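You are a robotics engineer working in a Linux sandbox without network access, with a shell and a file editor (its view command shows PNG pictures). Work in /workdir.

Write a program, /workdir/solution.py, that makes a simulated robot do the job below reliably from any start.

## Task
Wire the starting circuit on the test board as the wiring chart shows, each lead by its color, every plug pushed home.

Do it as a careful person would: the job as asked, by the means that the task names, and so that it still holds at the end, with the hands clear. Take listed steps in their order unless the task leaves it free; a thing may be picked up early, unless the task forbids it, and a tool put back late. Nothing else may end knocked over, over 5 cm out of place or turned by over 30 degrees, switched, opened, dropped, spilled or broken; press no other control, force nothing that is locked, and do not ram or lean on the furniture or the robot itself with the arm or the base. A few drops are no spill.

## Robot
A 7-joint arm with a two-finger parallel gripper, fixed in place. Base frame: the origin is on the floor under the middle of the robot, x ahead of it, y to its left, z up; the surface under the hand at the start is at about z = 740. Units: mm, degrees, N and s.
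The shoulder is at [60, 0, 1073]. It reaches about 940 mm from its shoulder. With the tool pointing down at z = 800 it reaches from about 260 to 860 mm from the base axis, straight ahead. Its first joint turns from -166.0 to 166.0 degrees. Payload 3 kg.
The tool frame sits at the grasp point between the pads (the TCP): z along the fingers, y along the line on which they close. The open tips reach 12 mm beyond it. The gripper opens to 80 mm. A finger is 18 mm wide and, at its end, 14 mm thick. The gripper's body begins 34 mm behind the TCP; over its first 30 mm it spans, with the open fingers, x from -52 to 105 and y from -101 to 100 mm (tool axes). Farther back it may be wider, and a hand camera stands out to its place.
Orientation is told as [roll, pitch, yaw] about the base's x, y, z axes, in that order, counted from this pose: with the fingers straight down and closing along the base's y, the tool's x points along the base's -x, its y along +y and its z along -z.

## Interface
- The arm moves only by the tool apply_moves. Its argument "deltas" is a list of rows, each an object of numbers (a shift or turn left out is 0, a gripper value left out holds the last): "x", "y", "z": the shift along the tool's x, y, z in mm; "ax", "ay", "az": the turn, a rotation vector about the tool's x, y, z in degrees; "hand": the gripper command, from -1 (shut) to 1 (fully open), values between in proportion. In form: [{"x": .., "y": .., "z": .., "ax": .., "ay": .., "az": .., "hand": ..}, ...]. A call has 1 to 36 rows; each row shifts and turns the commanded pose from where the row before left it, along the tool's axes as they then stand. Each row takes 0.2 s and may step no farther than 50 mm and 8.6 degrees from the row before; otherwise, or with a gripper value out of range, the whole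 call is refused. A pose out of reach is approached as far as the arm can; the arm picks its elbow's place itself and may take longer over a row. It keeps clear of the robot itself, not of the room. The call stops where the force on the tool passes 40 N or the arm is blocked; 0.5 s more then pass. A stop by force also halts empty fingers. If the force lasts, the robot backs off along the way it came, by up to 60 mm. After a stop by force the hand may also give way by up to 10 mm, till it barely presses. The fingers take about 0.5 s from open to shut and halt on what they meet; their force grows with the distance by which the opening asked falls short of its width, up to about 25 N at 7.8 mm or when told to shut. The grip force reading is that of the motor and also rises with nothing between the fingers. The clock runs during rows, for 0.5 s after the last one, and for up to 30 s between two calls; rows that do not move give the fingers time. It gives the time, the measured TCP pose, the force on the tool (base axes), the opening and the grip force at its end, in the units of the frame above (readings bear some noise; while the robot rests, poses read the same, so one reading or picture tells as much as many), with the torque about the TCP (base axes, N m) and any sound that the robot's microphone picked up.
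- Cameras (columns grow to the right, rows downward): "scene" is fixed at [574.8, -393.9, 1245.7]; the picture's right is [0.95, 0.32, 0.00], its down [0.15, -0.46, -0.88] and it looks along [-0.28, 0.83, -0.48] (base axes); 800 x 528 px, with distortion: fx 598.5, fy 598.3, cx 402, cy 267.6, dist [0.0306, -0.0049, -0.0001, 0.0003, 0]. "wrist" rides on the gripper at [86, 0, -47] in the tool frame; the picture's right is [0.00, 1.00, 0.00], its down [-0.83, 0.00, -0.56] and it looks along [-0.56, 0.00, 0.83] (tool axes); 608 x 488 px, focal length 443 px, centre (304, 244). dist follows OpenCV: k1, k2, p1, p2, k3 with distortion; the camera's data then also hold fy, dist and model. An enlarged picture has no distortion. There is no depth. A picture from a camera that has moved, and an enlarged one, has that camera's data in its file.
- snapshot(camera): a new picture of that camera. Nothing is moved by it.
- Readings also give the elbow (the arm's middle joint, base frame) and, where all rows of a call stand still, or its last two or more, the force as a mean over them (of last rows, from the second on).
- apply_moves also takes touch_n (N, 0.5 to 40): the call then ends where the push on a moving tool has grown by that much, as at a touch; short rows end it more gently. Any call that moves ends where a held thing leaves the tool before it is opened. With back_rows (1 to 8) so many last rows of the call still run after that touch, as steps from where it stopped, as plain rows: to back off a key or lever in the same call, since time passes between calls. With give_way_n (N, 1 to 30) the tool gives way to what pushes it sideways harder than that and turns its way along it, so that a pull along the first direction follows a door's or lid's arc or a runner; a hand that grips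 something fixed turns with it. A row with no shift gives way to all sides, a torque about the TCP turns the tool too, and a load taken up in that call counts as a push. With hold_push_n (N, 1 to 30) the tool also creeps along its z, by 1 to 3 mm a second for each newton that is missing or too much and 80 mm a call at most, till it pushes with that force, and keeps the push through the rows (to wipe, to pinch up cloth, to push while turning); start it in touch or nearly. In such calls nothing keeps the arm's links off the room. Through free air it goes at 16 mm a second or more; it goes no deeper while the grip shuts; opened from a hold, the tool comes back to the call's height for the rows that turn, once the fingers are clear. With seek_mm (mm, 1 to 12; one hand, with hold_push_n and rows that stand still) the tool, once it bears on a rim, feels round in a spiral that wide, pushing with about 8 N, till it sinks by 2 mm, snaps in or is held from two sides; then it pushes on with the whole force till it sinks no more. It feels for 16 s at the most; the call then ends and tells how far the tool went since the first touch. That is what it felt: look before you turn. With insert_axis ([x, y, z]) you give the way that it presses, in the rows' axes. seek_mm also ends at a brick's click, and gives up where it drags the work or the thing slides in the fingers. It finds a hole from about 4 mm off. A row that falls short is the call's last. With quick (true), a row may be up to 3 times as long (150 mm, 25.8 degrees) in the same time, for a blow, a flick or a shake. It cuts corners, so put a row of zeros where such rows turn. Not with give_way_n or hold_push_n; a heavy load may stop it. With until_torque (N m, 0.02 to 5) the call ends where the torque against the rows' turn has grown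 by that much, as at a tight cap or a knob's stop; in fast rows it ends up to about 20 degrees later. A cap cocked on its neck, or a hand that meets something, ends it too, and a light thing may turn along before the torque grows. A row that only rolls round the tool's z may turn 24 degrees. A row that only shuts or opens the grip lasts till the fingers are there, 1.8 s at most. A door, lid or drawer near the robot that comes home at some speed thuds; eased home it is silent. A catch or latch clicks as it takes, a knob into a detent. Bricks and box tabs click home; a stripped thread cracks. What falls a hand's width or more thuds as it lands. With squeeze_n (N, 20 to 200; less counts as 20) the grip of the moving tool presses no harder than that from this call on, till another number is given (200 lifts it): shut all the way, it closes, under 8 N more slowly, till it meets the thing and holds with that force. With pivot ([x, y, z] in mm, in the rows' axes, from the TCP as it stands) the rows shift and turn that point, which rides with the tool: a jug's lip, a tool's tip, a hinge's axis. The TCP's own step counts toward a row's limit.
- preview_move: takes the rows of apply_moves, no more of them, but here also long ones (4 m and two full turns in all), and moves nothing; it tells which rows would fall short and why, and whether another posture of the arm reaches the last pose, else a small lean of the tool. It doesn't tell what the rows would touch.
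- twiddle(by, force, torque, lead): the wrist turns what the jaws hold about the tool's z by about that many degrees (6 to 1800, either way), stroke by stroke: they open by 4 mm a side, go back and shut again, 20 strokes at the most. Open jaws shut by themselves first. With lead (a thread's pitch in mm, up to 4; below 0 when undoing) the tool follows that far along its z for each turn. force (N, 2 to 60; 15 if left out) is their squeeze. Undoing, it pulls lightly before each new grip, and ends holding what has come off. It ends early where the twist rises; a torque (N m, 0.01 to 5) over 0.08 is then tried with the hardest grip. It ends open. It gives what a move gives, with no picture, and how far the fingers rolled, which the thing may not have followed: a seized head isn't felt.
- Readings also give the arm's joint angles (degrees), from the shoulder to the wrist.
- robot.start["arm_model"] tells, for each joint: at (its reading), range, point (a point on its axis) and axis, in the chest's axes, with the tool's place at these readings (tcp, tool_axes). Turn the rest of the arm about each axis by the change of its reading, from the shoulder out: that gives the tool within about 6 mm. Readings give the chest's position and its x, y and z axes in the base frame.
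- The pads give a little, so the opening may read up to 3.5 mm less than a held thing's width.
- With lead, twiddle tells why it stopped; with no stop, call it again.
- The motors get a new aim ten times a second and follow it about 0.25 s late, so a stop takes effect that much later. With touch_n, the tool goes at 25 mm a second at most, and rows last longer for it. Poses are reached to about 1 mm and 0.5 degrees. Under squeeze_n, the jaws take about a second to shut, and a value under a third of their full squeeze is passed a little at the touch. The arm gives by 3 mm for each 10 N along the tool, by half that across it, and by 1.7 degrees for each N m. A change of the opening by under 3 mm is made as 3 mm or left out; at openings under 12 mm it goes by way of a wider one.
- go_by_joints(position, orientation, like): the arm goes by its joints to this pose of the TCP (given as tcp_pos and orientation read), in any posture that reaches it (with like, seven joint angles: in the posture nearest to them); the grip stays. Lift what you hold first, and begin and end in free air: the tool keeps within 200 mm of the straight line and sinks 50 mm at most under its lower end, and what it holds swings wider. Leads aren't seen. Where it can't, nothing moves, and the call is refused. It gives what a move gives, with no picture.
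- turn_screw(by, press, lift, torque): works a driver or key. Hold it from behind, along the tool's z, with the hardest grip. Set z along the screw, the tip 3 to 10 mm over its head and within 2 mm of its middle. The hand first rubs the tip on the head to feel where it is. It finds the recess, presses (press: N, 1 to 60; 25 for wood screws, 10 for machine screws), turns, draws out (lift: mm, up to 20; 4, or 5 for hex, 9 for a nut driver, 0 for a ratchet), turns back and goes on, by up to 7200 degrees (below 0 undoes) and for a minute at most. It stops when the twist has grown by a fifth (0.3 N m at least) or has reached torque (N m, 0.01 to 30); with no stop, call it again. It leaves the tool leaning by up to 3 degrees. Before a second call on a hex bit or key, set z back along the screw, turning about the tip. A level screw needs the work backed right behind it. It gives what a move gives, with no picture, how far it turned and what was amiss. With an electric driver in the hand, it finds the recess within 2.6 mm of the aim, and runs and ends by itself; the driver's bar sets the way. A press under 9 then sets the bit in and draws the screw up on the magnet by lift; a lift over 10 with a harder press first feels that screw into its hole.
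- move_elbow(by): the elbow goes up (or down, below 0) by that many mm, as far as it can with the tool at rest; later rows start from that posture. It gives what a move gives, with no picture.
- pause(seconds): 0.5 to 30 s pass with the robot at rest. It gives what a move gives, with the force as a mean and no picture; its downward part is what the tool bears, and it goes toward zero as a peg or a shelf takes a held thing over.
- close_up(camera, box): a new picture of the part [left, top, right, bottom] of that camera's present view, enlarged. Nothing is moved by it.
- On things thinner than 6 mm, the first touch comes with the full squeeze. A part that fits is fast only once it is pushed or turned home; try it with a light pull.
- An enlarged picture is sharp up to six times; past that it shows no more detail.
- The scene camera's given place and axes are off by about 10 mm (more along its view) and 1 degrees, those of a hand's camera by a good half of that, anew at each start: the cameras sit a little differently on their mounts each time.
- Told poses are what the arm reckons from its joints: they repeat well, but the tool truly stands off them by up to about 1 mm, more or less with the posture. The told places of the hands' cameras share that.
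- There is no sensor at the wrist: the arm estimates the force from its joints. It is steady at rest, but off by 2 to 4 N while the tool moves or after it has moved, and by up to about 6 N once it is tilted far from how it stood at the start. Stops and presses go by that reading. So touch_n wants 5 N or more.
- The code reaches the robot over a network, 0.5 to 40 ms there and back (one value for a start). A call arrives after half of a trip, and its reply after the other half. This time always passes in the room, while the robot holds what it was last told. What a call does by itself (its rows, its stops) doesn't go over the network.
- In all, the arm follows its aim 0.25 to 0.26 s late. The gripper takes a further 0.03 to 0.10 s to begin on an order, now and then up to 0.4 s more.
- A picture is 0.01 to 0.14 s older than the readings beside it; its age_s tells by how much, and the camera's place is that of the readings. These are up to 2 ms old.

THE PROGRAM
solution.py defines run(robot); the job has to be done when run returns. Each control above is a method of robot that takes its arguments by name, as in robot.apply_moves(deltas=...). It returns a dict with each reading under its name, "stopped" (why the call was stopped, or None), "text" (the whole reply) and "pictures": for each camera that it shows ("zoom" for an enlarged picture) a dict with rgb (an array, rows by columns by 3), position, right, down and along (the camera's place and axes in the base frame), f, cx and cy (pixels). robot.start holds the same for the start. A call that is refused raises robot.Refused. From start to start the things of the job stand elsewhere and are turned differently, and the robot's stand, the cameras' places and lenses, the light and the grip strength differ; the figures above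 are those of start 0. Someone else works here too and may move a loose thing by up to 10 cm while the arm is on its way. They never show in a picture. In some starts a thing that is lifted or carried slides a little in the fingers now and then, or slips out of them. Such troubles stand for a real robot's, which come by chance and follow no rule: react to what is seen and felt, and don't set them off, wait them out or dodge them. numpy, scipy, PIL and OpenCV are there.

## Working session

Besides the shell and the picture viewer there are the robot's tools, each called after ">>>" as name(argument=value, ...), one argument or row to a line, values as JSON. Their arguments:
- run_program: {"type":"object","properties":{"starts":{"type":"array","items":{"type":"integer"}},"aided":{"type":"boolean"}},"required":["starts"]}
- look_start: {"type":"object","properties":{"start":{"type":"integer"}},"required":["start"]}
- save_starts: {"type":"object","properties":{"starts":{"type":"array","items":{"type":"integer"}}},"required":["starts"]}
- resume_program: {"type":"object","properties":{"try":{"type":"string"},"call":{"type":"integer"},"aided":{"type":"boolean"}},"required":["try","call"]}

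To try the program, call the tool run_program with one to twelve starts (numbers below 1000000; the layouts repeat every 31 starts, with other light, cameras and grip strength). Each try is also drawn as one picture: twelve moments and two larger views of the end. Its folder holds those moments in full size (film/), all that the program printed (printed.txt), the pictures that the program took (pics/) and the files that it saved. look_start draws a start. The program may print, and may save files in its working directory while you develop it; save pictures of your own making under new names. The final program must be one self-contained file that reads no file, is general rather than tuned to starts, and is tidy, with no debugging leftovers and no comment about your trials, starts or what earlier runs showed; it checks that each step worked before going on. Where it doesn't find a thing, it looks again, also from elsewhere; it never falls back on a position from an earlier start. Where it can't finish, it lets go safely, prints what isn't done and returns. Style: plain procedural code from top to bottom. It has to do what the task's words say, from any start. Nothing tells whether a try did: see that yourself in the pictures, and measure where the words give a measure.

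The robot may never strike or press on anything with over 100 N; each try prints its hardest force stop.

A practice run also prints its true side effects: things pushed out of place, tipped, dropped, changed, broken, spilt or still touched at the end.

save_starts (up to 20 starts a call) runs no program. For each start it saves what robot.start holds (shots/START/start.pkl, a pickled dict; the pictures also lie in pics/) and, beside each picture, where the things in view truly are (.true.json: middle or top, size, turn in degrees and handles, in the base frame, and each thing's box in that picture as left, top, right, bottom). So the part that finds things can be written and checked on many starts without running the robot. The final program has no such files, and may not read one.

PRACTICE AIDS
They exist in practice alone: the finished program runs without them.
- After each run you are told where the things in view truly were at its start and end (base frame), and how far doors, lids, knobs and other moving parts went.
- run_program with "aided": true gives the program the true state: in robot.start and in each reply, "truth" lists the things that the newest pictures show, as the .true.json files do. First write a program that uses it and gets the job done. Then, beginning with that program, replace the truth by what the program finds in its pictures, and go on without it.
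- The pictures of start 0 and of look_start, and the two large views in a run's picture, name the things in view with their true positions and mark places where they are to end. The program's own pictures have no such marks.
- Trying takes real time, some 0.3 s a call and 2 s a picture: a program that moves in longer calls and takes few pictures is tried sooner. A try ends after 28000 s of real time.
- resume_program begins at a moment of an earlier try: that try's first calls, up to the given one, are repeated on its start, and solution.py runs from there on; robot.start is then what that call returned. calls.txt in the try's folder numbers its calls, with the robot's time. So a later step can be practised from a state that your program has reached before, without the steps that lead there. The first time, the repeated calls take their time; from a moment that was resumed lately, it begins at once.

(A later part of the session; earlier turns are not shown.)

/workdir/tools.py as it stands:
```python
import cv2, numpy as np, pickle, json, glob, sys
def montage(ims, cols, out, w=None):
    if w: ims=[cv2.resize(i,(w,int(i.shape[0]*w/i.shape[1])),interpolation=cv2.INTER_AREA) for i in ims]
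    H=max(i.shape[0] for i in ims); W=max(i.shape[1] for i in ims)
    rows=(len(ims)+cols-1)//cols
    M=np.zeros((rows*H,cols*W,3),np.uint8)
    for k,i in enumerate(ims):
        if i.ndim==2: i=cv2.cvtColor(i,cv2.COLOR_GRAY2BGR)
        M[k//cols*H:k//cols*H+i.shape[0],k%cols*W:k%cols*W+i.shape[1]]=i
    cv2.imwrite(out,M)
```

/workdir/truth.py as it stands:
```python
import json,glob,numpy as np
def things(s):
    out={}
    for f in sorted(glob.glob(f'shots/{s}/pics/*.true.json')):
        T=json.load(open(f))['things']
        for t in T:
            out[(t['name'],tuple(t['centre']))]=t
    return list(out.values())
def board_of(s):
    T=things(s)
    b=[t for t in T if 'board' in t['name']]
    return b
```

```bash
cd /workdir && cat src/70_act.py src/80_check.py src/90_run.py
```

```text
# ---------------------------------------------------------------- taking and laying down

def holding(job):
    return 8.5 < job["reading"]["grip_width"] < 17.5


def settle(job, goal):
    """Moves to goal and takes out what is left of the arm's error."""
    arrived = move(job, goal, step=10)
    for _ in range(2):
        if arrived and np.linalg.norm(goal[0] - tool_pose(job)[0]) > 0.5:
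            arrived = move(job, goal)
    return arrived


def two_views(job, pose, opening):
    """Views from a place beside pose and from pose, where the hand then is; None if it cannot get there."""
    sides = [(pose[0] + side * toward(pose[1] + 90) + 20 * UP, *pose[1:]) for side in (-55, 55)]
    if not travel(job, max(sides, key=lambda side: min(room_at(job, fixed_solids(job), *side, opening))), opening=opening):
        return None
    first = photograph(job)
    return [first, photograph(job)] if move(job, pose) else None


def look_closely(job, colour, plug, pose, opening):
    """Measures a plug from close by; None if it no longer lies there."""
    views = two_views(job, pose, opening)
    if views is None:
        return None
    near = [seen for seen in find_plugs(job, views[1], bench_maps(job, views[1]), colour, plug, 30)
            if np.linalg.norm(seen[:3] - plug[:3]) < 14 and abs(wrap(seen[3] - plug[3])) < 20]
    if not near:
        dbg("take: not seen")  # DBG
        return None
    score, fitted = fit_plug(views, near[0])
    dbg("   close", score, to_board(job["board"], fitted[:3]), wrap(fitted[3] - job["board"][3]), "rise", fitted[4])  # DBG
    if "truth" in job["robot"].start:  # DBG
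        T = min((x for x in job["robot"].snapshot(camera="wrist")["truth"] if "plug" in x["name"]), key=lambda x: np.linalg.norm(x["centre"] - fitted[:3]))  # DBG
        dbg("   true ", (T["centre"] - fitted[:3]) @ spin(fitted[3]), T["centre"][2], T.get("tilt"), T.get("foot_top_z"))  # DBG
    fitted[4] *= abs(fitted[4]) > 3
    resting = job["board"][2] + 6 - 0.21 * min(fitted[4], 0)
    fitted[2] = max(resting, fitted[2] - 1)
    return fitted if score > 0.35 else near[0]


def take(job, colour, plug, grip=PLUGGING):
    """Grips a plug; gives the grasp, or None."""
    found = look_closely(job, colour, plug, look_pose(grasp_of(job, plug, grip)), 26)
    if found is not None:
        grasp = grasp_of(job, found, grip)
        if move(job, raised(grasp, 22)) and move(job, raised(grasp, 5), step=6) and settle(job, grasp):
            set_grip(job, 0)
            if holding(job):
                job["loose"][colour] = [other for other in job["loose"][colour] if np.linalg.norm(other[:3] - plug[:3]) > 8]
                return grasp
        dbg("take: missed", job["reading"]["grip_width"])  # DBG
        set_grip(job, 26)
        shift(job, 40 * UP)
    job["missed"].append((plug[:3], grip))
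    return None


def take_cable(job, colour):
    """Grips a lead by a clear stretch of its cable; gives the grip, or None."""
    for (rough, grip), _ in zip(cable_grasps(job, colour), range(4)):
        job["missed"].append((rough[:3], grip))
        views = two_views(job, look_pose(grasp_of(job, rough, grip)), 26)
        score, stretch = fit_cable(job, views, colour, rough) if views else (0.0, None)
        dbg("cable", score, stretch, grip)  # DBG
        if score > 0.4:
            grasp = raised(grasp_of(job, stretch, grip), -4)
            if move(job, raised(grasp, 22)) and move(job, grasp, step=5) and 1.5 < set_grip(job, 0) < 24:
                return squared(grip)
            set_grip(job, 26)
            shift(job, 40 * UP)
    return None


def put_down(job, place):
    """Lowers the held plug to place, or until it bears, and lets go."""
    if move(job, raised(place, 12), step=15):
        move(job, raised(place, 0.5), step=3, touch_n=8)
    set_grip(job, 24)
    shift(job, 50 * UP, step=15)


def shift_plug(job, colour, plug, grip, spot):
    """Lays a plug at another spot of the bench."""
    job["tried"].append(spot[:3])
    start, place = take(job, colour, plug, grip), grasp_of(job, spot, squared(grip))
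    if start is not None:
        line = to_board(job["board"], np.linspace(start[0], place[0], 30))
        height = 130 if inside(PLATE, line, 45).any() else 35
        move(job, raised(start, height), raised(place, height), step=20)
        put_down(job, place)
        job["loose"][colour].append(spot)


def hang(job):
    """Lifts the held plug till its whole lead hangs clear."""
    position, heading, tilt = tool_state(job)
    swing = swing_of(position, heading, tilt)
    top = np.append(position[:2], job["board"][2] + HANG) - 0.8 * tilt * toward(heading)
    top[:2] *= min(1.0, 620 / np.linalg.norm(top[:2]))
    return move(job, (position + 50 * UP, heading, tilt), swung(top - (HANG - 250) * UP, swing, 0.2 * tilt), swung(top, swing, 0), step=25)


def lay_lead(job, hover, lane):
    """Lands the hanging plug in a lane and goes on to hover."""
    if not move(job, landing_pose(job, hover, lane), step=22):
        return False
    raise_elbow(job)
    job["reading"] = job["robot"].pause(seconds=1.5)
    return move(job, (np.append(hover[0][:2], job["board"][2] + 170), hover[1], -10), raised(hover, 20), hover, step=15)


def arch(grasp, anchor, hover):
    """Goals from a grasp to above hover, high over the lead's seated plug so that the cable clears the board."""
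    root, out = anchor + 40 * UP, (grasp[0] - anchor) * [1, 1, 0]
    radius, swing = TETHER - 35, swing_of(*grasp)
    top = np.append(hover[0][:2], root[2] + np.sqrt(radius ** 2 - np.linalg.norm((hover[0] - anchor)[:2]) ** 2))
    return [(grasp[0] + 30 * UP - 0.05 * out, *grasp[1:]), swung(root + radius * 0.707 * (out / np.linalg.norm(out) + UP), swing, 15),
            swung(root + radius * UP, swing, 0), (top, hover[1], 0)]


# ---------------------------------------------------------------- plugging in

IN_HAND = [244, 278, 404, 438]


def push(job, home, rim=0.0):
    """Pushes the pin down for as long as it goes in, then takes the load off: (snapped, depth reached)."""
    def depth():
        return home[2] + PIN - tool_pose(job)[0][2]

    job["heard"], asked = "", depth()
    for goal, needed in ((4, rim + 0.6), (6, rim + 2), (9, 4.5), (13, 7.5), (18, 10.5), (20.5, 12), (23, PIN)):
        if goal > asked and not (goal == 6 and depth() > 2):
            asked = goal if shift(job, (asked - goal) * UP, step=2) else depth()
            if "snap" in job["heard"] or asked < goal or depth() < needed:
                break
    reached = depth()
    dbg("probe", (tool_pose(job)[0] - home) @ spin(tool_state(job)[1]), "asked", asked, job["heard"], job["reading"]["force"])  # DBG
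    shift(job, max(0.0, asked - reached) * UP, step=3)
    return "snap" in job["heard"], reached


def push_home(job, socket, heading, hold):
    """Feels for the hole, each miss ruling out the places near it, and pushes the plug in until it snaps."""
    home, misses = seat_pose(job, socket, heading, hold), []
    along, across = np.meshgrid(np.arange(-9, 6.1, 0.25), np.arange(-3.5, 3.6, 0.25))
    holes = home[0] + along[..., None] * toward(heading) + across[..., None] * toward(heading + 90)
    belief = np.exp(-0.5 * ((along + 0.9) / np.where(along < -0.9, 2.6, 1.9)) ** 2 - 0.5 * (across / 0.6) ** 2)
    for _ in range(8):
        aim = holes.reshape(-1, 3)[cv2.GaussianBlur(belief, (0, 0), 3.5).argmax()]
        if not settle(job, (aim + (PIN + 2.5) * UP, *home[1:])) or not holding(job):
            return False
        snapped, depth = push(job, home[0], min(misses, default=0.0))
        if not snapped and 5 < depth < PIN - 2:
            # A plug that leans in the fingers jams; let go, the socket sets it straight.
            home = seat_pose(job, socket, heading, NOMINAL_HOLD + [1.5, 0, 0])
            set_grip(job, 18)
            settle(job, raised(home, PIN - depth))
            set_grip(job, 0)
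            snapped = holding(job) and push(job, home[0])[0]
        if snapped or depth > 5:
            return snapped
        misses.append(depth)
        miss = np.linalg.norm((holes - tool_pose(job)[0])[..., :2], axis=2)
        belief = cv2.GaussianBlur(belief * (0.03 + ramp(miss, 1.0, 2.0)), (0, 0), 1.0)
        shift(job, max(1.0, depth + 2.5) * UP, step=5)
    return False


def insert(job, socket, heading):
    """From above a socket, sees how the plug sits in the fingers and pushes it home; else it comes back up."""
    score, hold = fit_hold(photograph(job, IN_HAND))
    dbg("hold", score, hold)  # DBG
    dbg_scene(job, "hover " + socket)  # DBG
    if holding(job) and score > 0.55 and hold[0] > 15.5 and push_home(job, socket, heading, hold):
        job["seated"][socket] = heading
        return True
    if not holding(job):
        let_go(job)
    else:
        shift(job, (seat_pose(job, socket, heading, NOMINAL_HOLD, HOVER)[0][2] - tool_pose(job)[0][2]) * UP, step=6)
    return False


def let_go(job):
    """Opens and draws the hand back, out from under the cable, before it rises."""
    set_grip(job, 23)
    (position, heading, tilt), back = tool_state(job), -tool_pose(job)[1][:, 2]
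    length = next((length for length in (125, 105, 85)
                   if min(room_at(job, [chart_solid(job["chart"])], position + length * back, heading, tilt, 23)) > 8), 60)
    shift(job, length * back, step=12)
    position, heading, _ = tool_state(job)
    move(job, (np.append(position[:2], job["board"][2] + CRUISE), heading, -20), step=20)


def lay_aside(job, colour, grip, near):
    """Lays the lead in the hand out straight on a free part of the bench."""
    job["loose"][colour] = []
    plan = plan_laying(job, colour, grip, near)
    dbg("aside", grip, plan and (to_board(job["board"], plan[1][:3]).round().tolist(), round(wrap(plan[1][3] - job["board"][3]))))  # DBG
    if plan is None:
        set_grip(job, 24)
        return
    landing, spot = plan
    job["tried"].append(spot[:3])
    job["loose"][colour], place = [spot], grasp_of(job, spot, grip)
    if hang(job) and move(job, landing, step=22):
        job["reading"] = job["robot"].pause(seconds=1.5)
        move(job, raised(place, 80), step=18)
    put_down(job, raised(place, 2))


def clear_lead(job, colour, plugs):
    """Takes a loose lead in whatever way there is room for, and lays it where a plug can be taken for plugging in."""
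    for plug in plugs:
        for grip in usable_grips(job, plug, MOVING, -1.0)[:1]:
            if take(job, colour, plug, grip):
                lay_aside(job, colour, squared(grip), plug[:3])
            return True
    grip = take_cable(job, colour)
    if grip:
        lay_aside(job, colour, grip, tool_pose(job)[0])
    return grip is not None


def seat_first(job, colour, plan):
    """Plugs in the held plug of a lead that is free at its other end, and leaves that end in its lane."""
    socket, heading, lane = plan
    dbg("plan", socket, heading - job["board"][3], lane - job["board"][3])  # DBG
    spot = lane_spot(job, socket, lane, LANE)
    job["loose"][colour], job["lane"] = [spot], lane
    if hang(job) and lay_lead(job, seat_pose(job, socket, heading, NOMINAL_HOLD, HOVER), lane) and insert(job, socket, heading):
        let_go(job)
    elif holding(job):
        lay_aside(job, colour, PLUGGING, spot[:3])


def seat_second(job, colour, plug, anchor):
    """Plugs in the free plug of a lead whose other plug is seated; if that fails, lays it back."""
    socket = next(name for name in CHART[colour] if name != anchor)
    values = heading_values(job, socket, job["seated"])
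    grasp = take(job, colour, plug) if values else None
    if grasp is None:
        return
    heading = max(values, key=values.get)
    dbg("plan", socket, heading - job["board"][3], values[heading])  # DBG
    hover = seat_pose(job, socket, heading, NOMINAL_HOLD, HOVER)
    way = arch(grasp, from_board(job["board"], SOCKETS[anchor]), hover)
    over = move(job, *way, step=22)
    if over:
        raise_elbow(job)
    if over and move(job, raised(hover, 45), hover, step=22) and insert(job, socket, heading):
        let_go(job)
    elif holding(job):
        move(job, *([raised(hover, 45), *way[::-1]] if over else way[:1]), step=22)
        put_down(job, raised(grasp, 2))
        job["loose"][colour] = [plug]


def unplug(job, socket):
    """Pulls a seated plug out, gripped as it was put in; True if the hand then holds it."""
    seat = seat_pose(job, socket, job["seated"][socket], NOMINAL_HOLD)
    behind = seat[0] - 60 * attitude(*seat[1:])[:, 2], *seat[1:]
    if travel(job, behind, opening=27) and move(job, seat, step=8):
        set_grip(job, 0)
        if holding(job) and shift(job, HOVER * UP, step=4) and holding(job):
            del job["seated"][socket]
            return True
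    let_go(job)
    return False


def wire(job, colour):
    """Plugs in both ends of a lead."""
    job["tried"], job["missed"], stalled = [], [], 0
    for _ in range(12):
        empty = [name for name in CHART[colour] if name not in job["seated"]]
        if not empty:
            return
        anchor = next((name for name in CHART[colour] if name not in empty), None)
        goal = from_board(job["board"], SOCKETS[empty[0]])
        seen = sorted(survey(job, colour, len(empty)), key=lambda sight: sight[1] + 0.02 * np.linalg.norm(sight[0][:3] - goal))
        dbg("== wire", colour, empty, [way for _, way in seen], "t", job["reading"]["t"])  # DBG
        ready = [plug for plug, blocked in seen if blocked < 15 and usable_grips(job, plug, [PLUGGING])]
        stalled = stalled + 1 if anchor else 0
        if anchor and (stalled > 4 or not seen):
            stalled = 0
            dbg("unplug", anchor)  # DBG
            if unplug(job, anchor):
                job["failed"].append((anchor, job["lane"]))
                seat_first(job, colour, plan_lead(job, colour))
        elif anchor and ready:
            seat_second(job, colour, ready[0], anchor)
        elif anchor:
            plan = plan_shift(job, seen[0][0], anchor)
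            dbg("shift", plan and (to_board(job["board"], plan[0][:3]).round().tolist(), round(wrap(plan[0][3] - job["board"][3])), plan[1], to_board(job["board"], plan[2][:3]).round().tolist(), round(wrap(plan[2][3] - job["board"][3]))))  # DBG
            if plan:
                shift_plug(job, colour, *plan)
            else:
                stalled = 4
        elif ready:
            plan = plan_lead(job, colour)
            if plan and take(job, colour, ready[0]):
                seat_first(job, colour, plan)
        elif not clear_lead(job, colour, [plug for plug, _ in seen]):
            return


# ---------------------------------------------------------------- checking the board

def socket_views(job):
    """For each socket, enlarged slanting views of it from several sides."""
    views = {name: [] for name in SOCKETS}
    for side in (-140, -90, -40, 30, 100):
        swing = wrap(job["board"][3] + side - bearing(job["board"]) - 180, 45)
        goals = (viewpoint(job, from_board(job["board"], [0, 0, 50]), 310, swing, tilt) for tilt in (-15, -8, 0))
        goal = next((goal for goal in goals if min(room_at(job, fixed_solids(job), *goal, 80)) > 8), None)
        if goal is None or not travel(job, goal, opening=80):
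            continue
        whole = photograph(job)
        for name, place in SOCKETS.items():
            pixel = project(whole, from_board(job["board"], place) + 18 * UP)
            if np.all((pixel > [61, 49]) & (pixel < [547, 439])):
                views[name].append(photograph(job, [*(pixel - [60, 48]), *(pixel + [60, 48])], steady=True))
                dbg("   zoom", name, side, DBG["n"])  # DBG
    return views


def grip_seated(job, socket):
    """Grips a seated plug from above; True if the fingers then hold it."""
    solids = fixed_solids(dict(job, seated=[name for name in job["seated"] if name != socket]))
    top = from_board(job["board"], SOCKETS[socket]) + (BODY + 1) * UP

    def value(goal):
        fingers, hand, margin = room_at(job, solids, *goal, 24)
        return min(2 * fingers, hand, margin - 3, 14) + 0.05 * min(hand, margin, 40) - 0.1 * abs(wrap(4 * (goal[1] - job["seated"][socket]))) / 4

    goal = max(((top, job["board"][3] + turn, 0.0) for turn in range(0, 360, 10)), key=value)
    dbg("from above", socket, goal[1] - job["board"][3], value(goal))  # DBG
    if travel(job, raised(goal, 120), opening=24) and move(job, raised(goal, 6), step=8) and settle(job, goal):
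        set_grip(job, 0)
    return holding(job)


def press(job, socket, travel_down):
    """Pushes a seated plug down from above."""
    if grip_seated(job, socket):
        start = tool_pose(job)[0][2]
        shift(job, -travel_down * UP, step=1.5)
        dbg("pressed", socket, travel_down, start - tool_pose(job)[0][2], job["reading"]["force"], job["reading"]["grip_width"])  # DBG
        shift(job, (travel_down - start + tool_pose(job)[0][2]) * UP, step=3)
    set_grip(job, 22)
    shift(job, 130 * UP, step=10)

# ---------------------------------------------------------------- the job

def new_job(robot):
    start = robot.start
    job = {"robot": robot, "reading": start, "heard": "", "mount": np.zeros(6), "seated": {}, "failed": [], "missed": [], "tried": [],
           "loose": {colour: [] for colour in CHART}, "top": np.zeros(MAP.shape[:2], bool),
           "map": {name: np.zeros(MAP.shape[:2], bool) for name in ("wood", *CHART)}}
    job["shoulder"] = np.add(start["chest position"], start["arm_model"]["point"][0])
    job["limits"] = np.array(start["arm_model"]["range"])
    position, axes = tool_pose(job)
    wrist = start["pictures"]["wrist"]
    job["eye"], job["gaze"] = axes.T @ (wrist["position"] - position), axes.T @ wrist["along"]
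    return job


def run(robot):
    job = new_job(robot)
    if not (locate_board(job) and locate_chart(job)):
        print("Nothing is wired: the board or the chart was not found.")
        return
    for station in from_board(job["board"], STATIONS[:3]):
        view = look_down(job, station, 450)
        if view is not None:
            chart_bench(job, view, bench_maps(job, view))
    for colour in CHART:
        wire(job, colour)
    dbg_truth(job, True); socket_views(job)  # DBG
    if "truth" in robot.start:  # DBG
        names = list(np.random.default_rng(int(job["reading"]["t"])).permutation(list(job["seated"]))[:4])  # DBG
        for name, lift in zip(names, (-4, -4.5, -5, -6)):  # DBG
            press(job, str(name), lift)  # DBG
        dbg_truth(job, True); socket_views(job)  # DBG
        for name in names:  # DBG
            press(job, str(name), 8)  # DBG
        dbg_truth(job, True)  # DBG
    print("Empty:", [name for name in SOCKETS if name not in job["seated"]])
```

```bash
cd /workdir && cat ins.py res.py ed.py off.py; python ins.py 024 021 2>&1 | head -80; python res.py 024
```

```text
# ins.py RUNS... : one line per insertion that was not clean
import glob,sys,re
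for r in sys.argv[1:]:
  for d in sorted(glob.glob(f'runs/{r}_start*'),key=lambda d:int(d.split('start')[1])):
    cur=None; rows=[]; close=''
    for l in open(d+'/log.txt'):
        w=l.split()
        if l.startswith('   close'): close='z%s r%s'%(re.findall(r'-?\d+\.\d+',l)[3],w[-1])
        if l.startswith('== wire'): nth=1 if "', '" in l else 2
        if l.startswith('plan'): cur=[d.split('start')[1],nth,' '.join(w[1:-2]).replace('SOLENOID ',''),w[-2],close,'',[]]; rows.append(cur)
        if l.startswith('hold'): cur[5]=w[1]+' '+w[2][1:-1]
        if l.startswith('   scene') and 'hover' in l: cur[5]+=' s'+w[1]
        if l.startswith('probe'):
            v=re.findall(r'-?\d+\.\d+',l); cur[6].append('%.1f/%.1f'%(float(v[0]),14-float(v[2]))+('!' if 'snap' in l else ''))
    for c in rows:
        if len(c[6])!=1 or '!' not in c[6][0]: print(*c[:6],' '.join(c[6]))
# res.py RUN : one line per start from the log
import glob,sys,re,collections
for d in sorted(glob.glob(f'runs/{sys.argv[1]}_start*'),key=lambda d:int(d.split('start')[1])):
    L=open(d+'/log.txt').read(); out=[]; seen=''
    for l in L.split('\n'):
        if l.startswith('== wire'): out.append(' '+l.split()[2][0].upper()+('0' if "] [] t" in l else ''))
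        elif l.startswith('probe'): out.append('!' if 'snap' in l else '.' if float(re.findall(r'-?\d+\.\d+',l)[2])>9 else 'j')
        elif l.startswith('shift'): out.append('N' if 'None' in l else 's')
        elif l.startswith('aside'): out.append('A' if 'None' not in l else '[noplace]')
        elif l.startswith('LIFT') and 'from above' not in seen: out.append('{'+l[5:].replace('SOLENOID ','')+'}')
        elif l.startswith('CHART'): out.append('[CHART]')
        elif l.startswith('from above'): seen='from above'
        elif l.startswith('unplug'): out.append('U')
        elif l.startswith('cable'): out.append('c')
        elif l.startswith('take: not'): out.append('?')
        elif l.startswith('take: miss'): out.append('m')
        elif l.startswith('hold') and float(l.split()[1])<=0.55: out.append('h')
        elif l.startswith('   mv'):
            if ' pop' in l: out.append('[pop]')
            if 'thud' in l: out.append('[thud]')
            m=re.search(r'(stopped|fell|left).*',l)
            if m: out.append('['+('F' if 'force' in m[0] else 'lost' if 'leav' in m[0] or 'left' in m[0] or 'held' in m[0] else m[0][:40])+']')
    print(d.split('start')[1].rjust(3),''.join(out),open(d+'/printed.txt').read().strip()[-80:])
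def sub(f,a,b,n=1):
    s=open(f).read(); assert s.count(a)>=1,(f,a); open(f,'w').write(s.replace(a,b) if n==0 else s.replace(a,b,n))
def between(f,a,b,new):
    s=open(f).read(); i=s.index(a); j=s.index(b,i) if b else len(s); open(f,'w').write(s[:i]+new+s[j:])
from tools import *
from truth import *
import time
for f in sorted(glob.glob('src/*.py')):
    if 'dbg' not in f: exec(open(f).read())
def dbg(*a): print(*[np.round(x, 2).tolist() if isinstance(x, (np.ndarray, float, np.floating)) else x for x in a])
def load(d,n):
    import gzip; raw=open(f'{d}/v{n:03d}.pkl','rb').read(); D=pickle.loads(gzip.decompress(raw) if raw[:2]==b'\x1f\x8b' else raw); D['pic']['rgb']=cv2.imread(f'{d}/v{n:03d}.png')[...,::-1].copy()
    return D
def count(d): return len(glob.glob(d+'/v*.pkl'))
def view_of(D):
    r=D['reading']; return make_view(dict(D['pic'],tool=tool_pose(dict(reading=r)),opening=r['grip_width']),D['job']['mount'])
6 2 KEY S -50.0 z6.06 r-0.31 0.62 19.1 s2 -0.8/0.6 -2.7/0.6 1.4/0.6 -5.6/6.2 -1.1/14.4!
6 2 BLADE OUT 100.0 z5.12 r0.16  
6 2 BLADE OUT 100.0 z5.38 r-0.31 0.71 20.19 s6 -0.9/2.9 -3.2/2.3 1.8/2.2 -4.9/2.1 0.9/2.3 -1.5/2.4 -6.7/2.3 -2.2/2.4
8 1 BRAKE IN -70.0 z7.12 r-0.47 0.76 19.96 s1 0.1/1.9 -2.3/0.6 -4.8/0.8 0.9/14.7!
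8 2 KEY S -50.0 z6.81 r-8.12 0.69 18.1 s2 -0.2/6.8 -0.3/14.2!
8 2 BLADE OUT 100.0 z5.12 r0.16 0.65 19.49 s4 -0.9/1.1 -1.9/4.5 1.3/-0.3 -2.1/6.7 0.8/8.9
8 1 GND 80.0 z7.44 r-5.16 0.77 20.59 s10 -0.8/1.7 -1.0/8.2 1.0/14.8!
8 2 BATTERY - 40.0 z4.19 r1.72 0.48 22.19 s11 
8 2 BATTERY - 40.0 z8.25 r2.19 0.72 19.87 s13 0.3/-0.5 -1.6/-0.2 -3.0/-0.2 2.8/-0.2 -3.1/1.1 -2.4/2.5 6.4/4.4 -1.6/17.7
9 2 BLADE OUT 100.0 z6.56 r-6.25 0.68 18.05 s4 0.1/7.2 0.5/13.8!
10 2 KEY S -40.0 z8.31 r-12.03 0.66 19.08 s2 -1.0/-0.6 -3.9/3.9 1.9/-0.1 -4.0/4.1 0.8/-0.5 -3.6/4.0 -1.8/-0.4 -7.0/-0.5
10 2 KEY S -40.0 z10.25 r-13.44 0.58 19.69 s3 -0.8/0.6 -3.8/0.8 1.6/0.5 -2.0/0.6 -6.2/0.7 0.5/0.6 3.8/14.4!
10 2 BLADE IN 85.0 z4.5 r0.62  
10 1 GND 40.0 z3.38 r-10.62 0.71 18.52 s11 -1.2/0.1 1.7/-0.1 -3.2/4.0 -0.1/-0.1 -3.5/3.7 -3.5/3.9 -3.5/3.4 -3.8/3.7
11 1 BRAKE IN -65.0 z5.75 r-1.88 0.69 20.26 s1 -1.1/0.9 -2.5/8.8 -0.1/14.4!
11 2 KEY S -40.0 z7.19 r-5.47 0.66 18.39 s2 -1.0/7.2 0.9/10.4
12 1 BRAKE IN 135.0 z7.0 r-0.78 0.73 20.8 s1 -0.6/0.8 -1.9/14.5!
12 2 BLADE IN 85.0 z6.19 r-1.25 0.75 18.84 s7 -0.7/0.0 -1.8/13.9!
12 2 BATTERY - 40.0 z6.31 r1.56 0.72 17.15 s11 -1.0/-0.4 -3.5/6.7 0.4/14.0!
13 1 BRAKE OUT -70.0 z7.12 r-10.31 0.75 18.94 s6 -2.3/7.3 -0.5/13.8!
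13 2 BATTERY + 75.0 z5.94 r0.0 0.75 19.1 s9 -1.2/-0.3 -3.6/0.8 1.2/-0.3 -4.9/3.7 0.6/-0.4 -2.3/-0.5 3.5/-0.3 -4.8/3.9
13 2 BATTERY + 75.0 z7.94 r0.16 0.63 19.66 s10 -0.8/-0.4 -3.1/13.3!
13 1 GND 70.0 z4.12 r5.0 0.74 14.61 s11 
13 1 GND 70.0 z5.44 r6.72 0.77 20.8 s12 0.2/1.3 -2.9/0.1 2.1/10.3 0.7/15.1!
14 1 BRAKE IN -70.0 z6.75 r-1.41 0.72 20.24 s1 -0.3/1.1 -3.2/8.7 0.3/15.3!
14 2 KEY S -45.0 z6.94 r-3.75 0.66 19.07 s2 -2.9/6.6 0.3/10.2
14 2 KEY S -45.0 z7.81 r-1.41 0.71 19.82 s3 -1.6/9.5 0.5/11.4
14 1 COIL 90.0 z5.38 r0.62 0.77 19.68 s5 -1.2/1.5 0.8/0.3 -2.0/7.2 1.2/13.7!
14 2 BLADE OUT 100.0 z5.38 r0.0 0.57 18.6 s6 -0.9/-0.1 -2.8/6.6 1.1/13.5!
14 1 BRAKE OUT -70.0 z6.0 r0.94 0.74 19.36 s7 -0.4/0.2 -3.2/7.4 0.6/14.7!
14 2 BLADE IN 85.0 z5.44 r0.16 0.65 17.84 s8 -0.1/-0.4 -1.6/13.2!
14 1 KEY B 110.0 z5.12 r-1.41 0.74 18.9 s9 -0.4/-0.1 -3.2/7.0 0.3/9.6
14 2 BATTERY + 90.0 z5.69 r-0.78 0.77 19.13 s11 -0.2/9.9 0.2/13.9!
14 2 BATTERY - 40.0 z6.69 r-4.69 0.73 16.97 s13 -1.6/6.7 -0.2/9.8
4 1 COIL 55.0 z6.06 r0.31 0.74 18.44 s3 -0.7/0.0 -3.4/0.0 1.4/0.1 -5.7/3.6 -1.4/0.1 3.7/-0.1 -1.8/-0.1 0.2/-0.1
4 1 COIL 60.0 z7.81 r-13.28 0.76 19.91 s4 -0.5/0.2 0.4/0.6 -3.2/7.5 1.7/14.2!
4 2 BATTERY + 90.0 z5.06 r0.0 0.77 19.23 s9 -1.3/1.6 1.5/0.7 -1.1/9.6 0.1/15.2!
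4 1 GND 65.0 z4.44 r0.94 0.77 19.3 s10 -1.0/1.2 -2.4/7.4 1.0/13.7!
5 2 KEY S -65.0 z6.69 r-4.06 0.68 19.99 s2 -0.3/10.4 0.4/15.2!
5 2 BLADE OUT 100.0 z5.31 r0.62 0.41 17.46 s4 
5 2 BLADE OUT 100.0 z6.19 r0.31  
6 1 BRAKE IN 35.0 z6.81 r-0.47 0.69 19.68 s1 -1.7/1.5 0.3/0.9 -1.8/10.3 0.0/15.1!
6 2 KEY S -50.0 z5.06 r0.31 0.67 17.52 s2 -0.8/0.1 -3.5/9.6 0.3/14.8!
6 2 BLADE OUT 100.0 z7.06 r-10.47 0.76 18.53 s4 -1.0/-0.4 -0.8/14.2!
6 2 BLADE IN 85.0 z15.75 r-31.72 0.73 17.64 s6 -0.2/7.0 1.1/13.6!
6 1 KEY B 110.0 z4.69 r0.16 0.77 22.24 s7 -1.0/-0.1 -3.5/1.1 1.3/0.1 -0.1/0.2 -4.2/6.6 0.9/14.2!
7 2 BLADE OUT 100.0 z7.75 r-10.31 0.73 17.25 s4 -1.0/1.1 -1.6/4.0 0.8/0.4 -2.2/5.4 0.3/10.0
8 2 KEY S -50.0 z7.88 r-8.28 0.67 17.73 s2 -1.9/5.7 -0.6/14.0!
8 2 BLADE OUT 100.0 z6.44 r0.16 0.52 21.18 s4 
8 1 KEY B 110.0 z5.62 r0.62 0.77 18.73 s8 -1.2/1.0 -1.3/13.8!
8 1 GND 80.0 z4.69 r4.38 0.77 19.15 s10 -0.9/1.0 -2.1/7.2 1.8/14.2!
9 2 KEY S -60.0 z5.31 r-0.16 0.73 18.88 s2 -1.4/0.3 0.9/0.1 -3.3/10.1 -0.1/10.2!
10 1 COIL 40.0 z5.56 r0.16 0.75 19.23 s3 0.1/1.1 -2.5/-0.0 -4.5/0.2 2.0/1.3 -1.6/0.2 -6.1/0.2 -3.0/0.1 3.6/0.2
10 2 BLADE OUT 100.0 z6.81 r-7.19 0.76 17.51 s5 -1.0/0.0 -3.5/7.1 0.2/13.7!
10 1 GND 40.0 z18.0 r6.56 0.73 18.93 s10 -1.1/-0.7 -4.8/3.7 0.9/-0.7 -2.3/-0.6 -4.9/3.3 2.5/-0.4 -2.1/-0.7 -5.3/1.6
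10 2 BATTERY - 35.0 z6.5 r1.25 0.75 18.13 s12 -0.1/-0.3 -3.2/6.9 0.7/13.9!
11 2 BLADE OUT 100.0 z6.25 r0.16 0.64 19.49 s4 2.0/14.7
11 2 BLADE OUT 100.0 z7.69 r0.94 0.75 19.42 s5 -0.6/-0.2 -2.9/-0.2 2.2/-0.1 -4.4/7.1 1.2/13.6!
  6  W! W...j! G! G[lost] G0U[pop][thud]! Gs[F] Gs Gs Gs GU[pop]! Gs G........[F] Gsm Gs[thud] Y ows < SHRT_MAX && src.cols < SHRT_MAX && src.rows < SHRT_MAX in function 'remap'
  8  W...! Wj! G! Gs G...jj G! YA Y! Y! RA R! R! BA B.j! Bh Bs Bs B?[thud] BU[pop]! B.......[lost]j BN BU[pop]! B? BN Empty: ['SOLENOID GND']
  9  W! W! GA G! Gj! YA Y! Y! R! R! BA B! B! Empty: []
 10  W! W........ W......! G! G! Y! Ys Y[F] Ys Ys YU[pop]! Y! R! R! BA B........A B! B! Empty: []
 11  W.j! Wjj W! G! Gs[F] G! YA Y! Y0U Y0U Y0U Y0U Y0U Y0U Y0U Y0U Y0U Y0U R0cccc B0cccc Empty: ['KEY B', 'BLADE IN', 'BATTERY +', 'BATTERY -', 'SOLENOID GND']
 12  W.! Ws W! G! GN GU[pop]! G! YA Y! Y.! R! R! BA B! B.j! Empty: []
 13  WA[F] W! W! GA G! Gs G!{BLADE OUT 1.33} YA Yj! Y! R! R........ R.! BA BA B..j! B! Empty: []
 14  W.j! Wjj Wjj W! G..j! G.j! Y.j! Ys Y.! RA R.jjA R! Rs Rj! BA B! Bjj B! Empty: []
```

```bash
cd /workdir && grep -h "^probe" runs/024_*/log.txt runs/021_*/log.txt | grep snap | awk '{print $6}' | sort -n | uniq -c; grep -h "^probe" runs/024_start14/log.txt | head -40; grep -n -A14 "^hold 0.66 \[19.08" runs/024_start10/log.txt | cut -c1-150 | head -40
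```

```text
      1 13
    142 18
      4 20.5
probe [-0.3, 0.2, 12.95] asked 6    [-0.2, -0.1, 10.9]
probe [-3.18, -0.25, 5.35] asked 18      [-0.5, 1.0, 27.4]
probe [0.26, -0.2, -1.31] asked 20.5    snap [2.5, -0.5, 10.5]
probe [-2.85, -0.44, 7.42] asked 13     [-1.0, 2.3, 13.4]
probe [0.35, 0.09, 3.79] asked 18     [-0.6, -1.4, 18.1]
probe [-1.55, -0.48, 4.47] asked 18      [0.8, 1.2, 15.2]
probe [0.45, 0.29, 2.59] asked 20.5     [1.6, -1.3, 16.5]
probe [-0.35, 0.16, -0.66] asked 18     snap [0.1, -2.1, 11.1]
probe [-1.18, -0.47, 12.51] asked 6    [-4.2, -2.8, 14.2]
probe [0.8, 0.24, 13.71] asked 4   [-3.0, -2.5, 12.0]
probe [-2.03, -0.6, 6.81] asked 13      [1.4, -1.8, 12.6]
probe [1.23, -0.11, 0.29] asked 18    snap [-3.3, -0.4, 9.9]
probe [-0.9, -0.21, 14.09] asked 4   [-3.9, -2.6, 12.3]
probe [-2.81, -0.45, 7.39] asked 13     [-1.8, -2.6, 17.7]
probe [1.05, 0.07, 0.49] asked 18    snap [-2.2, -1.5, 11.8]
probe [-0.41, -0.03, 13.83] asked 4   [-0.2, 0.4, 11.3]
probe [-3.24, -0.6, 6.63] asked 13     [0.3, 0.8, 16.0]
probe [0.6, -0.09, -0.71] asked 18    snap [0.7, -0.5, 11.1]
probe [-0.07, 0.23, 14.45] asked 4   [-4.0, -3.2, 17.2]
probe [-1.58, -0.34, 0.75] asked 18     snap [-2.2, -2.2, 15.6]
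probe [-0.43, -0.06, 14.09] asked 4   [-3.0, -3.8, 8.8]
probe [-3.17, -0.81, 6.99] asked 13     [-1.6, -7.7, 19.9]
probe [0.33, 0.48, 4.39] asked 18     [-3.2, -5.4, 21.8]
probe [0.09, -0.31, -0.21] asked 18     snap [0.4, -0.8, 10.7]
probe [-0.17, -0.49, 4.06] asked 18      [-3.1, -4.4, 20.0]
probe [0.25, -0.26, 0.09] asked 18   snap [-2.8, -2.2, 8.7]
probe [-0.99, 0.51, 0.99] asked 18     snap [-2.2, 2.4, 11.8]
probe [-1.56, 0.39, 7.32] asked 13     [-2.8, -2.3, 18.7]
probe [-0.16, 0.38, 4.19] asked 18     [-3.5, -3.2, 24.2]
probe [0.53, 0.57, -0.29] asked 18     snap [2.2, -2.5, 13.4]
144:hold 0.66 [19.08, -0.68, -9.5]
145-   scene 2 hover KEY S
146-   mv t=190.3 n=3 [-83.2, -50.1, 78.2] sw 29 tilt -41 F [-2.2, 2.8, 0.0] w 11.2 [39, 20, 32, 139, 146, 16, -174]  
147-   mv t=191.0 n=1 [-84.6, -49.6, 79.7] sw 29 tilt -41 F [-1.2, 2.7, 0.7] w 11.2 [39, 20, 32, 139, 146, 15, -174]  
148-   mv t=191.7 n=1 [-83.8, -49.9, 78.9] sw 29 tilt -41 F [-1.2, 2.3, 1.4] w 11.2 [39, 20, 31, 139, 146, 15, -174]  
149-   mv t=193.0 n=4 [-84.1, -49.9, 77.2] sw 29 tilt -41 F [-2.2, -0.4, 12.7] w 11.2 [39, 20, 31, 139, 147, 16, -174]  
150-probe [-1.01, -0.01, 14.64] asked 4   [-2.2, -0.4, 12.7]
151-   mv t=194.0 n=2 [-84.1, -49.9, 77.2] sw 29 tilt -41 F [-1.7, 0.7, 2.3] w 11.2 [39, 20, 31, 139, 146, 15, -174]  
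152-   mv t=194.7 n=1 [-84.3, -49.9, 79.1] sw 29 tilt -41 F [-1.1, 1.0, 0.3] w 11.2 [39, 20, 31, 139, 146, 15, -174]  
153-   mv t=195.4 n=1 [-85.8, -48.4, 79.2] sw 29 tilt -41 F [-1.2, 0.0, -1.3] w 11.2 [39, 20, 32, 138, 145, 15, -173]  
154-   mv t=196.7 n=4 [-86.7, -48.2, 74.2] sw 29 tilt -41 F [-3.7, 3.4, 6.5] w 11.2 [39, 21, 31, 138, 146, 16, -174]  
155-   mv t=197.8 n=3 [-86.3, -48.1, 72.7] sw 29 tilt -42 F [-3.7, 1.1, 16.7] w 11.2 [40, 21, 31, 138, 146, 16, -174]  
156-probe [-3.92, -0.04, 10.14] asked 9    [-3.7, 1.1, 16.7]
157-   mv t=198.7 n=2 [-86.4, -48.0, 72.7] sw 29 tilt -41 F [-2.2, 3.7, 2.1] w 11.2 [40, 21, 31, 138, 146, 16, -174]  
158-   mv t=199.6 n=2 [-85.6, -48.5, 78.5] sw 29 tilt -41 F [-2.4, 0.9, -1.9] w 11.2 [39, 20, 31, 139, 145, 15, -172]  
```

```bash
cd /workdir && cat sc.py lg.sh; grep -n -B2 "^hold" runs/024_start8/log.txt | grep -E "pic|hold" | paste - - | cut -c1-100 | tail -4;  grep -n -B2 "^hold" runs/024_start6/log.txt | grep -E "pic|hold" | paste - - | cut -c1-100;  grep -n -B2 "^hold" runs/024_start10/log.txt | grep -E "pic|hold" | paste - - | cut -c1-100; cat tools.py
```

```text
from tools import *
d=[d for d in sorted(glob.glob(f"runs/*_start{sys.argv[1]}")) if glob.glob(d+"/s*.jpg")][-1]
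fs=sorted(glob.glob(d+'/s*.jpg'))
if len(sys.argv)>4: fs=[fs[i-1] for i in eval(sys.argv[4]) if i<=len(fs)]
montage([cv2.imread(f) for f in fs],int(sys.argv[2]),'tmp/m1.png',w=int(sys.argv[3]))
#!/bin/bash
# lg.sh START : condensed log of the latest run of that start
d=$(ls -d runs/*_start$1 | tail -1)
grep -v -e '   pic' -e '   plug' -e '   scene' -e '^rings' $d/log.txt | grep -v -E '   mv .*\] *(snap)? *$' | cut -c1-${2:-170}
731-   pic 67	732:hold 0.48 [22.19, 0.2, -9.5]
837-   pic 79	838:hold 0.64 [18.62, -0.38, -9.5]
875-   pic 83	876:hold 0.72 [19.87, 0.17, -9.5]
985-   pic 91	986:hold 0.77 [18.92, 0.26, -9.5]
106-   pic 16	107:hold 0.7 [19.76, -0.43, -9.5]
146-   pic 20	147:hold 0.62 [19.1, 0.08, -9.5]
220-   pic 24	221:hold 0.77 [18.63, -0.28, -9.5]
336-   pic 36	337:hold 0.77 [19.38, 0.18, -9.5]
485-   pic 50	486:hold 0.77 [19.83, -0.2, -9.5]
553-   pic 57	554:hold 0.71 [20.19, -0.33, -9.5]
101-   pic 16	102:hold 0.77 [19.01, -0.32, -9.5]
143-   pic 20	144:hold 0.66 [19.08, -0.68, -9.5]
233-   pic 24	234:hold 0.58 [19.69, -1.14, -9.5]
313-   pic 28	314:hold 0.76 [18.94, -0.16, -9.5]
355-   pic 32	356:hold 0.77 [19.78, 0.09, -9.5]
399-   pic 36	400:hold 0.77 [18.7, -0.8, -9.5]
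556-   pic 50	557:hold 0.77 [18.4, -0.27, -9.5]
601-   pic 54	602:hold 0.76 [19.1, 0.05, -9.5]
643-   pic 58	644:hold 0.77 [18.63, 0.01, -9.5]
684-   pic 62	685:hold 0.77 [19.45, -0.2, -9.5]
759-   pic 69	760:hold 0.71 [18.52, 0.02, -9.5]
853-   pic 73	854:hold 0.61 [19.66, -0.11, -9.5]
890-   pic 77	891:hold 0.77 [19.24, 0.38, -9.5]
import cv2, numpy as np, pickle, json, glob, sys
def montage(ims, cols, out, w=None):
    if w: ims=[cv2.resize(i,(w,int(i.shape[0]*w/i.shape[1])),interpolation=cv2.INTER_AREA) for i in ims]
    H=max(i.shape[0] for i in ims); W=max(i.shape[1] for i in ims)
    rows=(len(ims)+cols-1)//cols
    M=np.zeros((rows*H,cols*W,3),np.uint8)
    for k,i in enumerate(ims):
        if i.ndim==2: i=cv2.cvtColor(i,cv2.COLOR_GRAY2BGR)
        M[k//cols*H:k//cols*H+i.shape[0],k%cols*W:k%cols*W+i.shape[1]]=i
    cv2.imwrite(out,M)
```

```bash
cd /workdir && python -c "
from tools import *
L=[(8,83,'8 never found'),(6,57,'6 never found'),(10,20,'10 stall4 -4'),(10,24,'10 +3.8'),(10,69,'10 stall4 -3.5'),(10,16,'10 clean'),(10,28,'clean'),(6,20,'6 -5.6'),(6,16,'clean')]
ims=[]
for s,n,t in L:
    im=cv2.imread(f'runs/024_start{s}/v{n:03d}.png'); cv2.putText(im,t,(8,28),0,0.9,(255,255,0),2); ims.append(im)
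montage(ims,3,'tmp/m1.png',w=480)"
```

```text
(no output)
```

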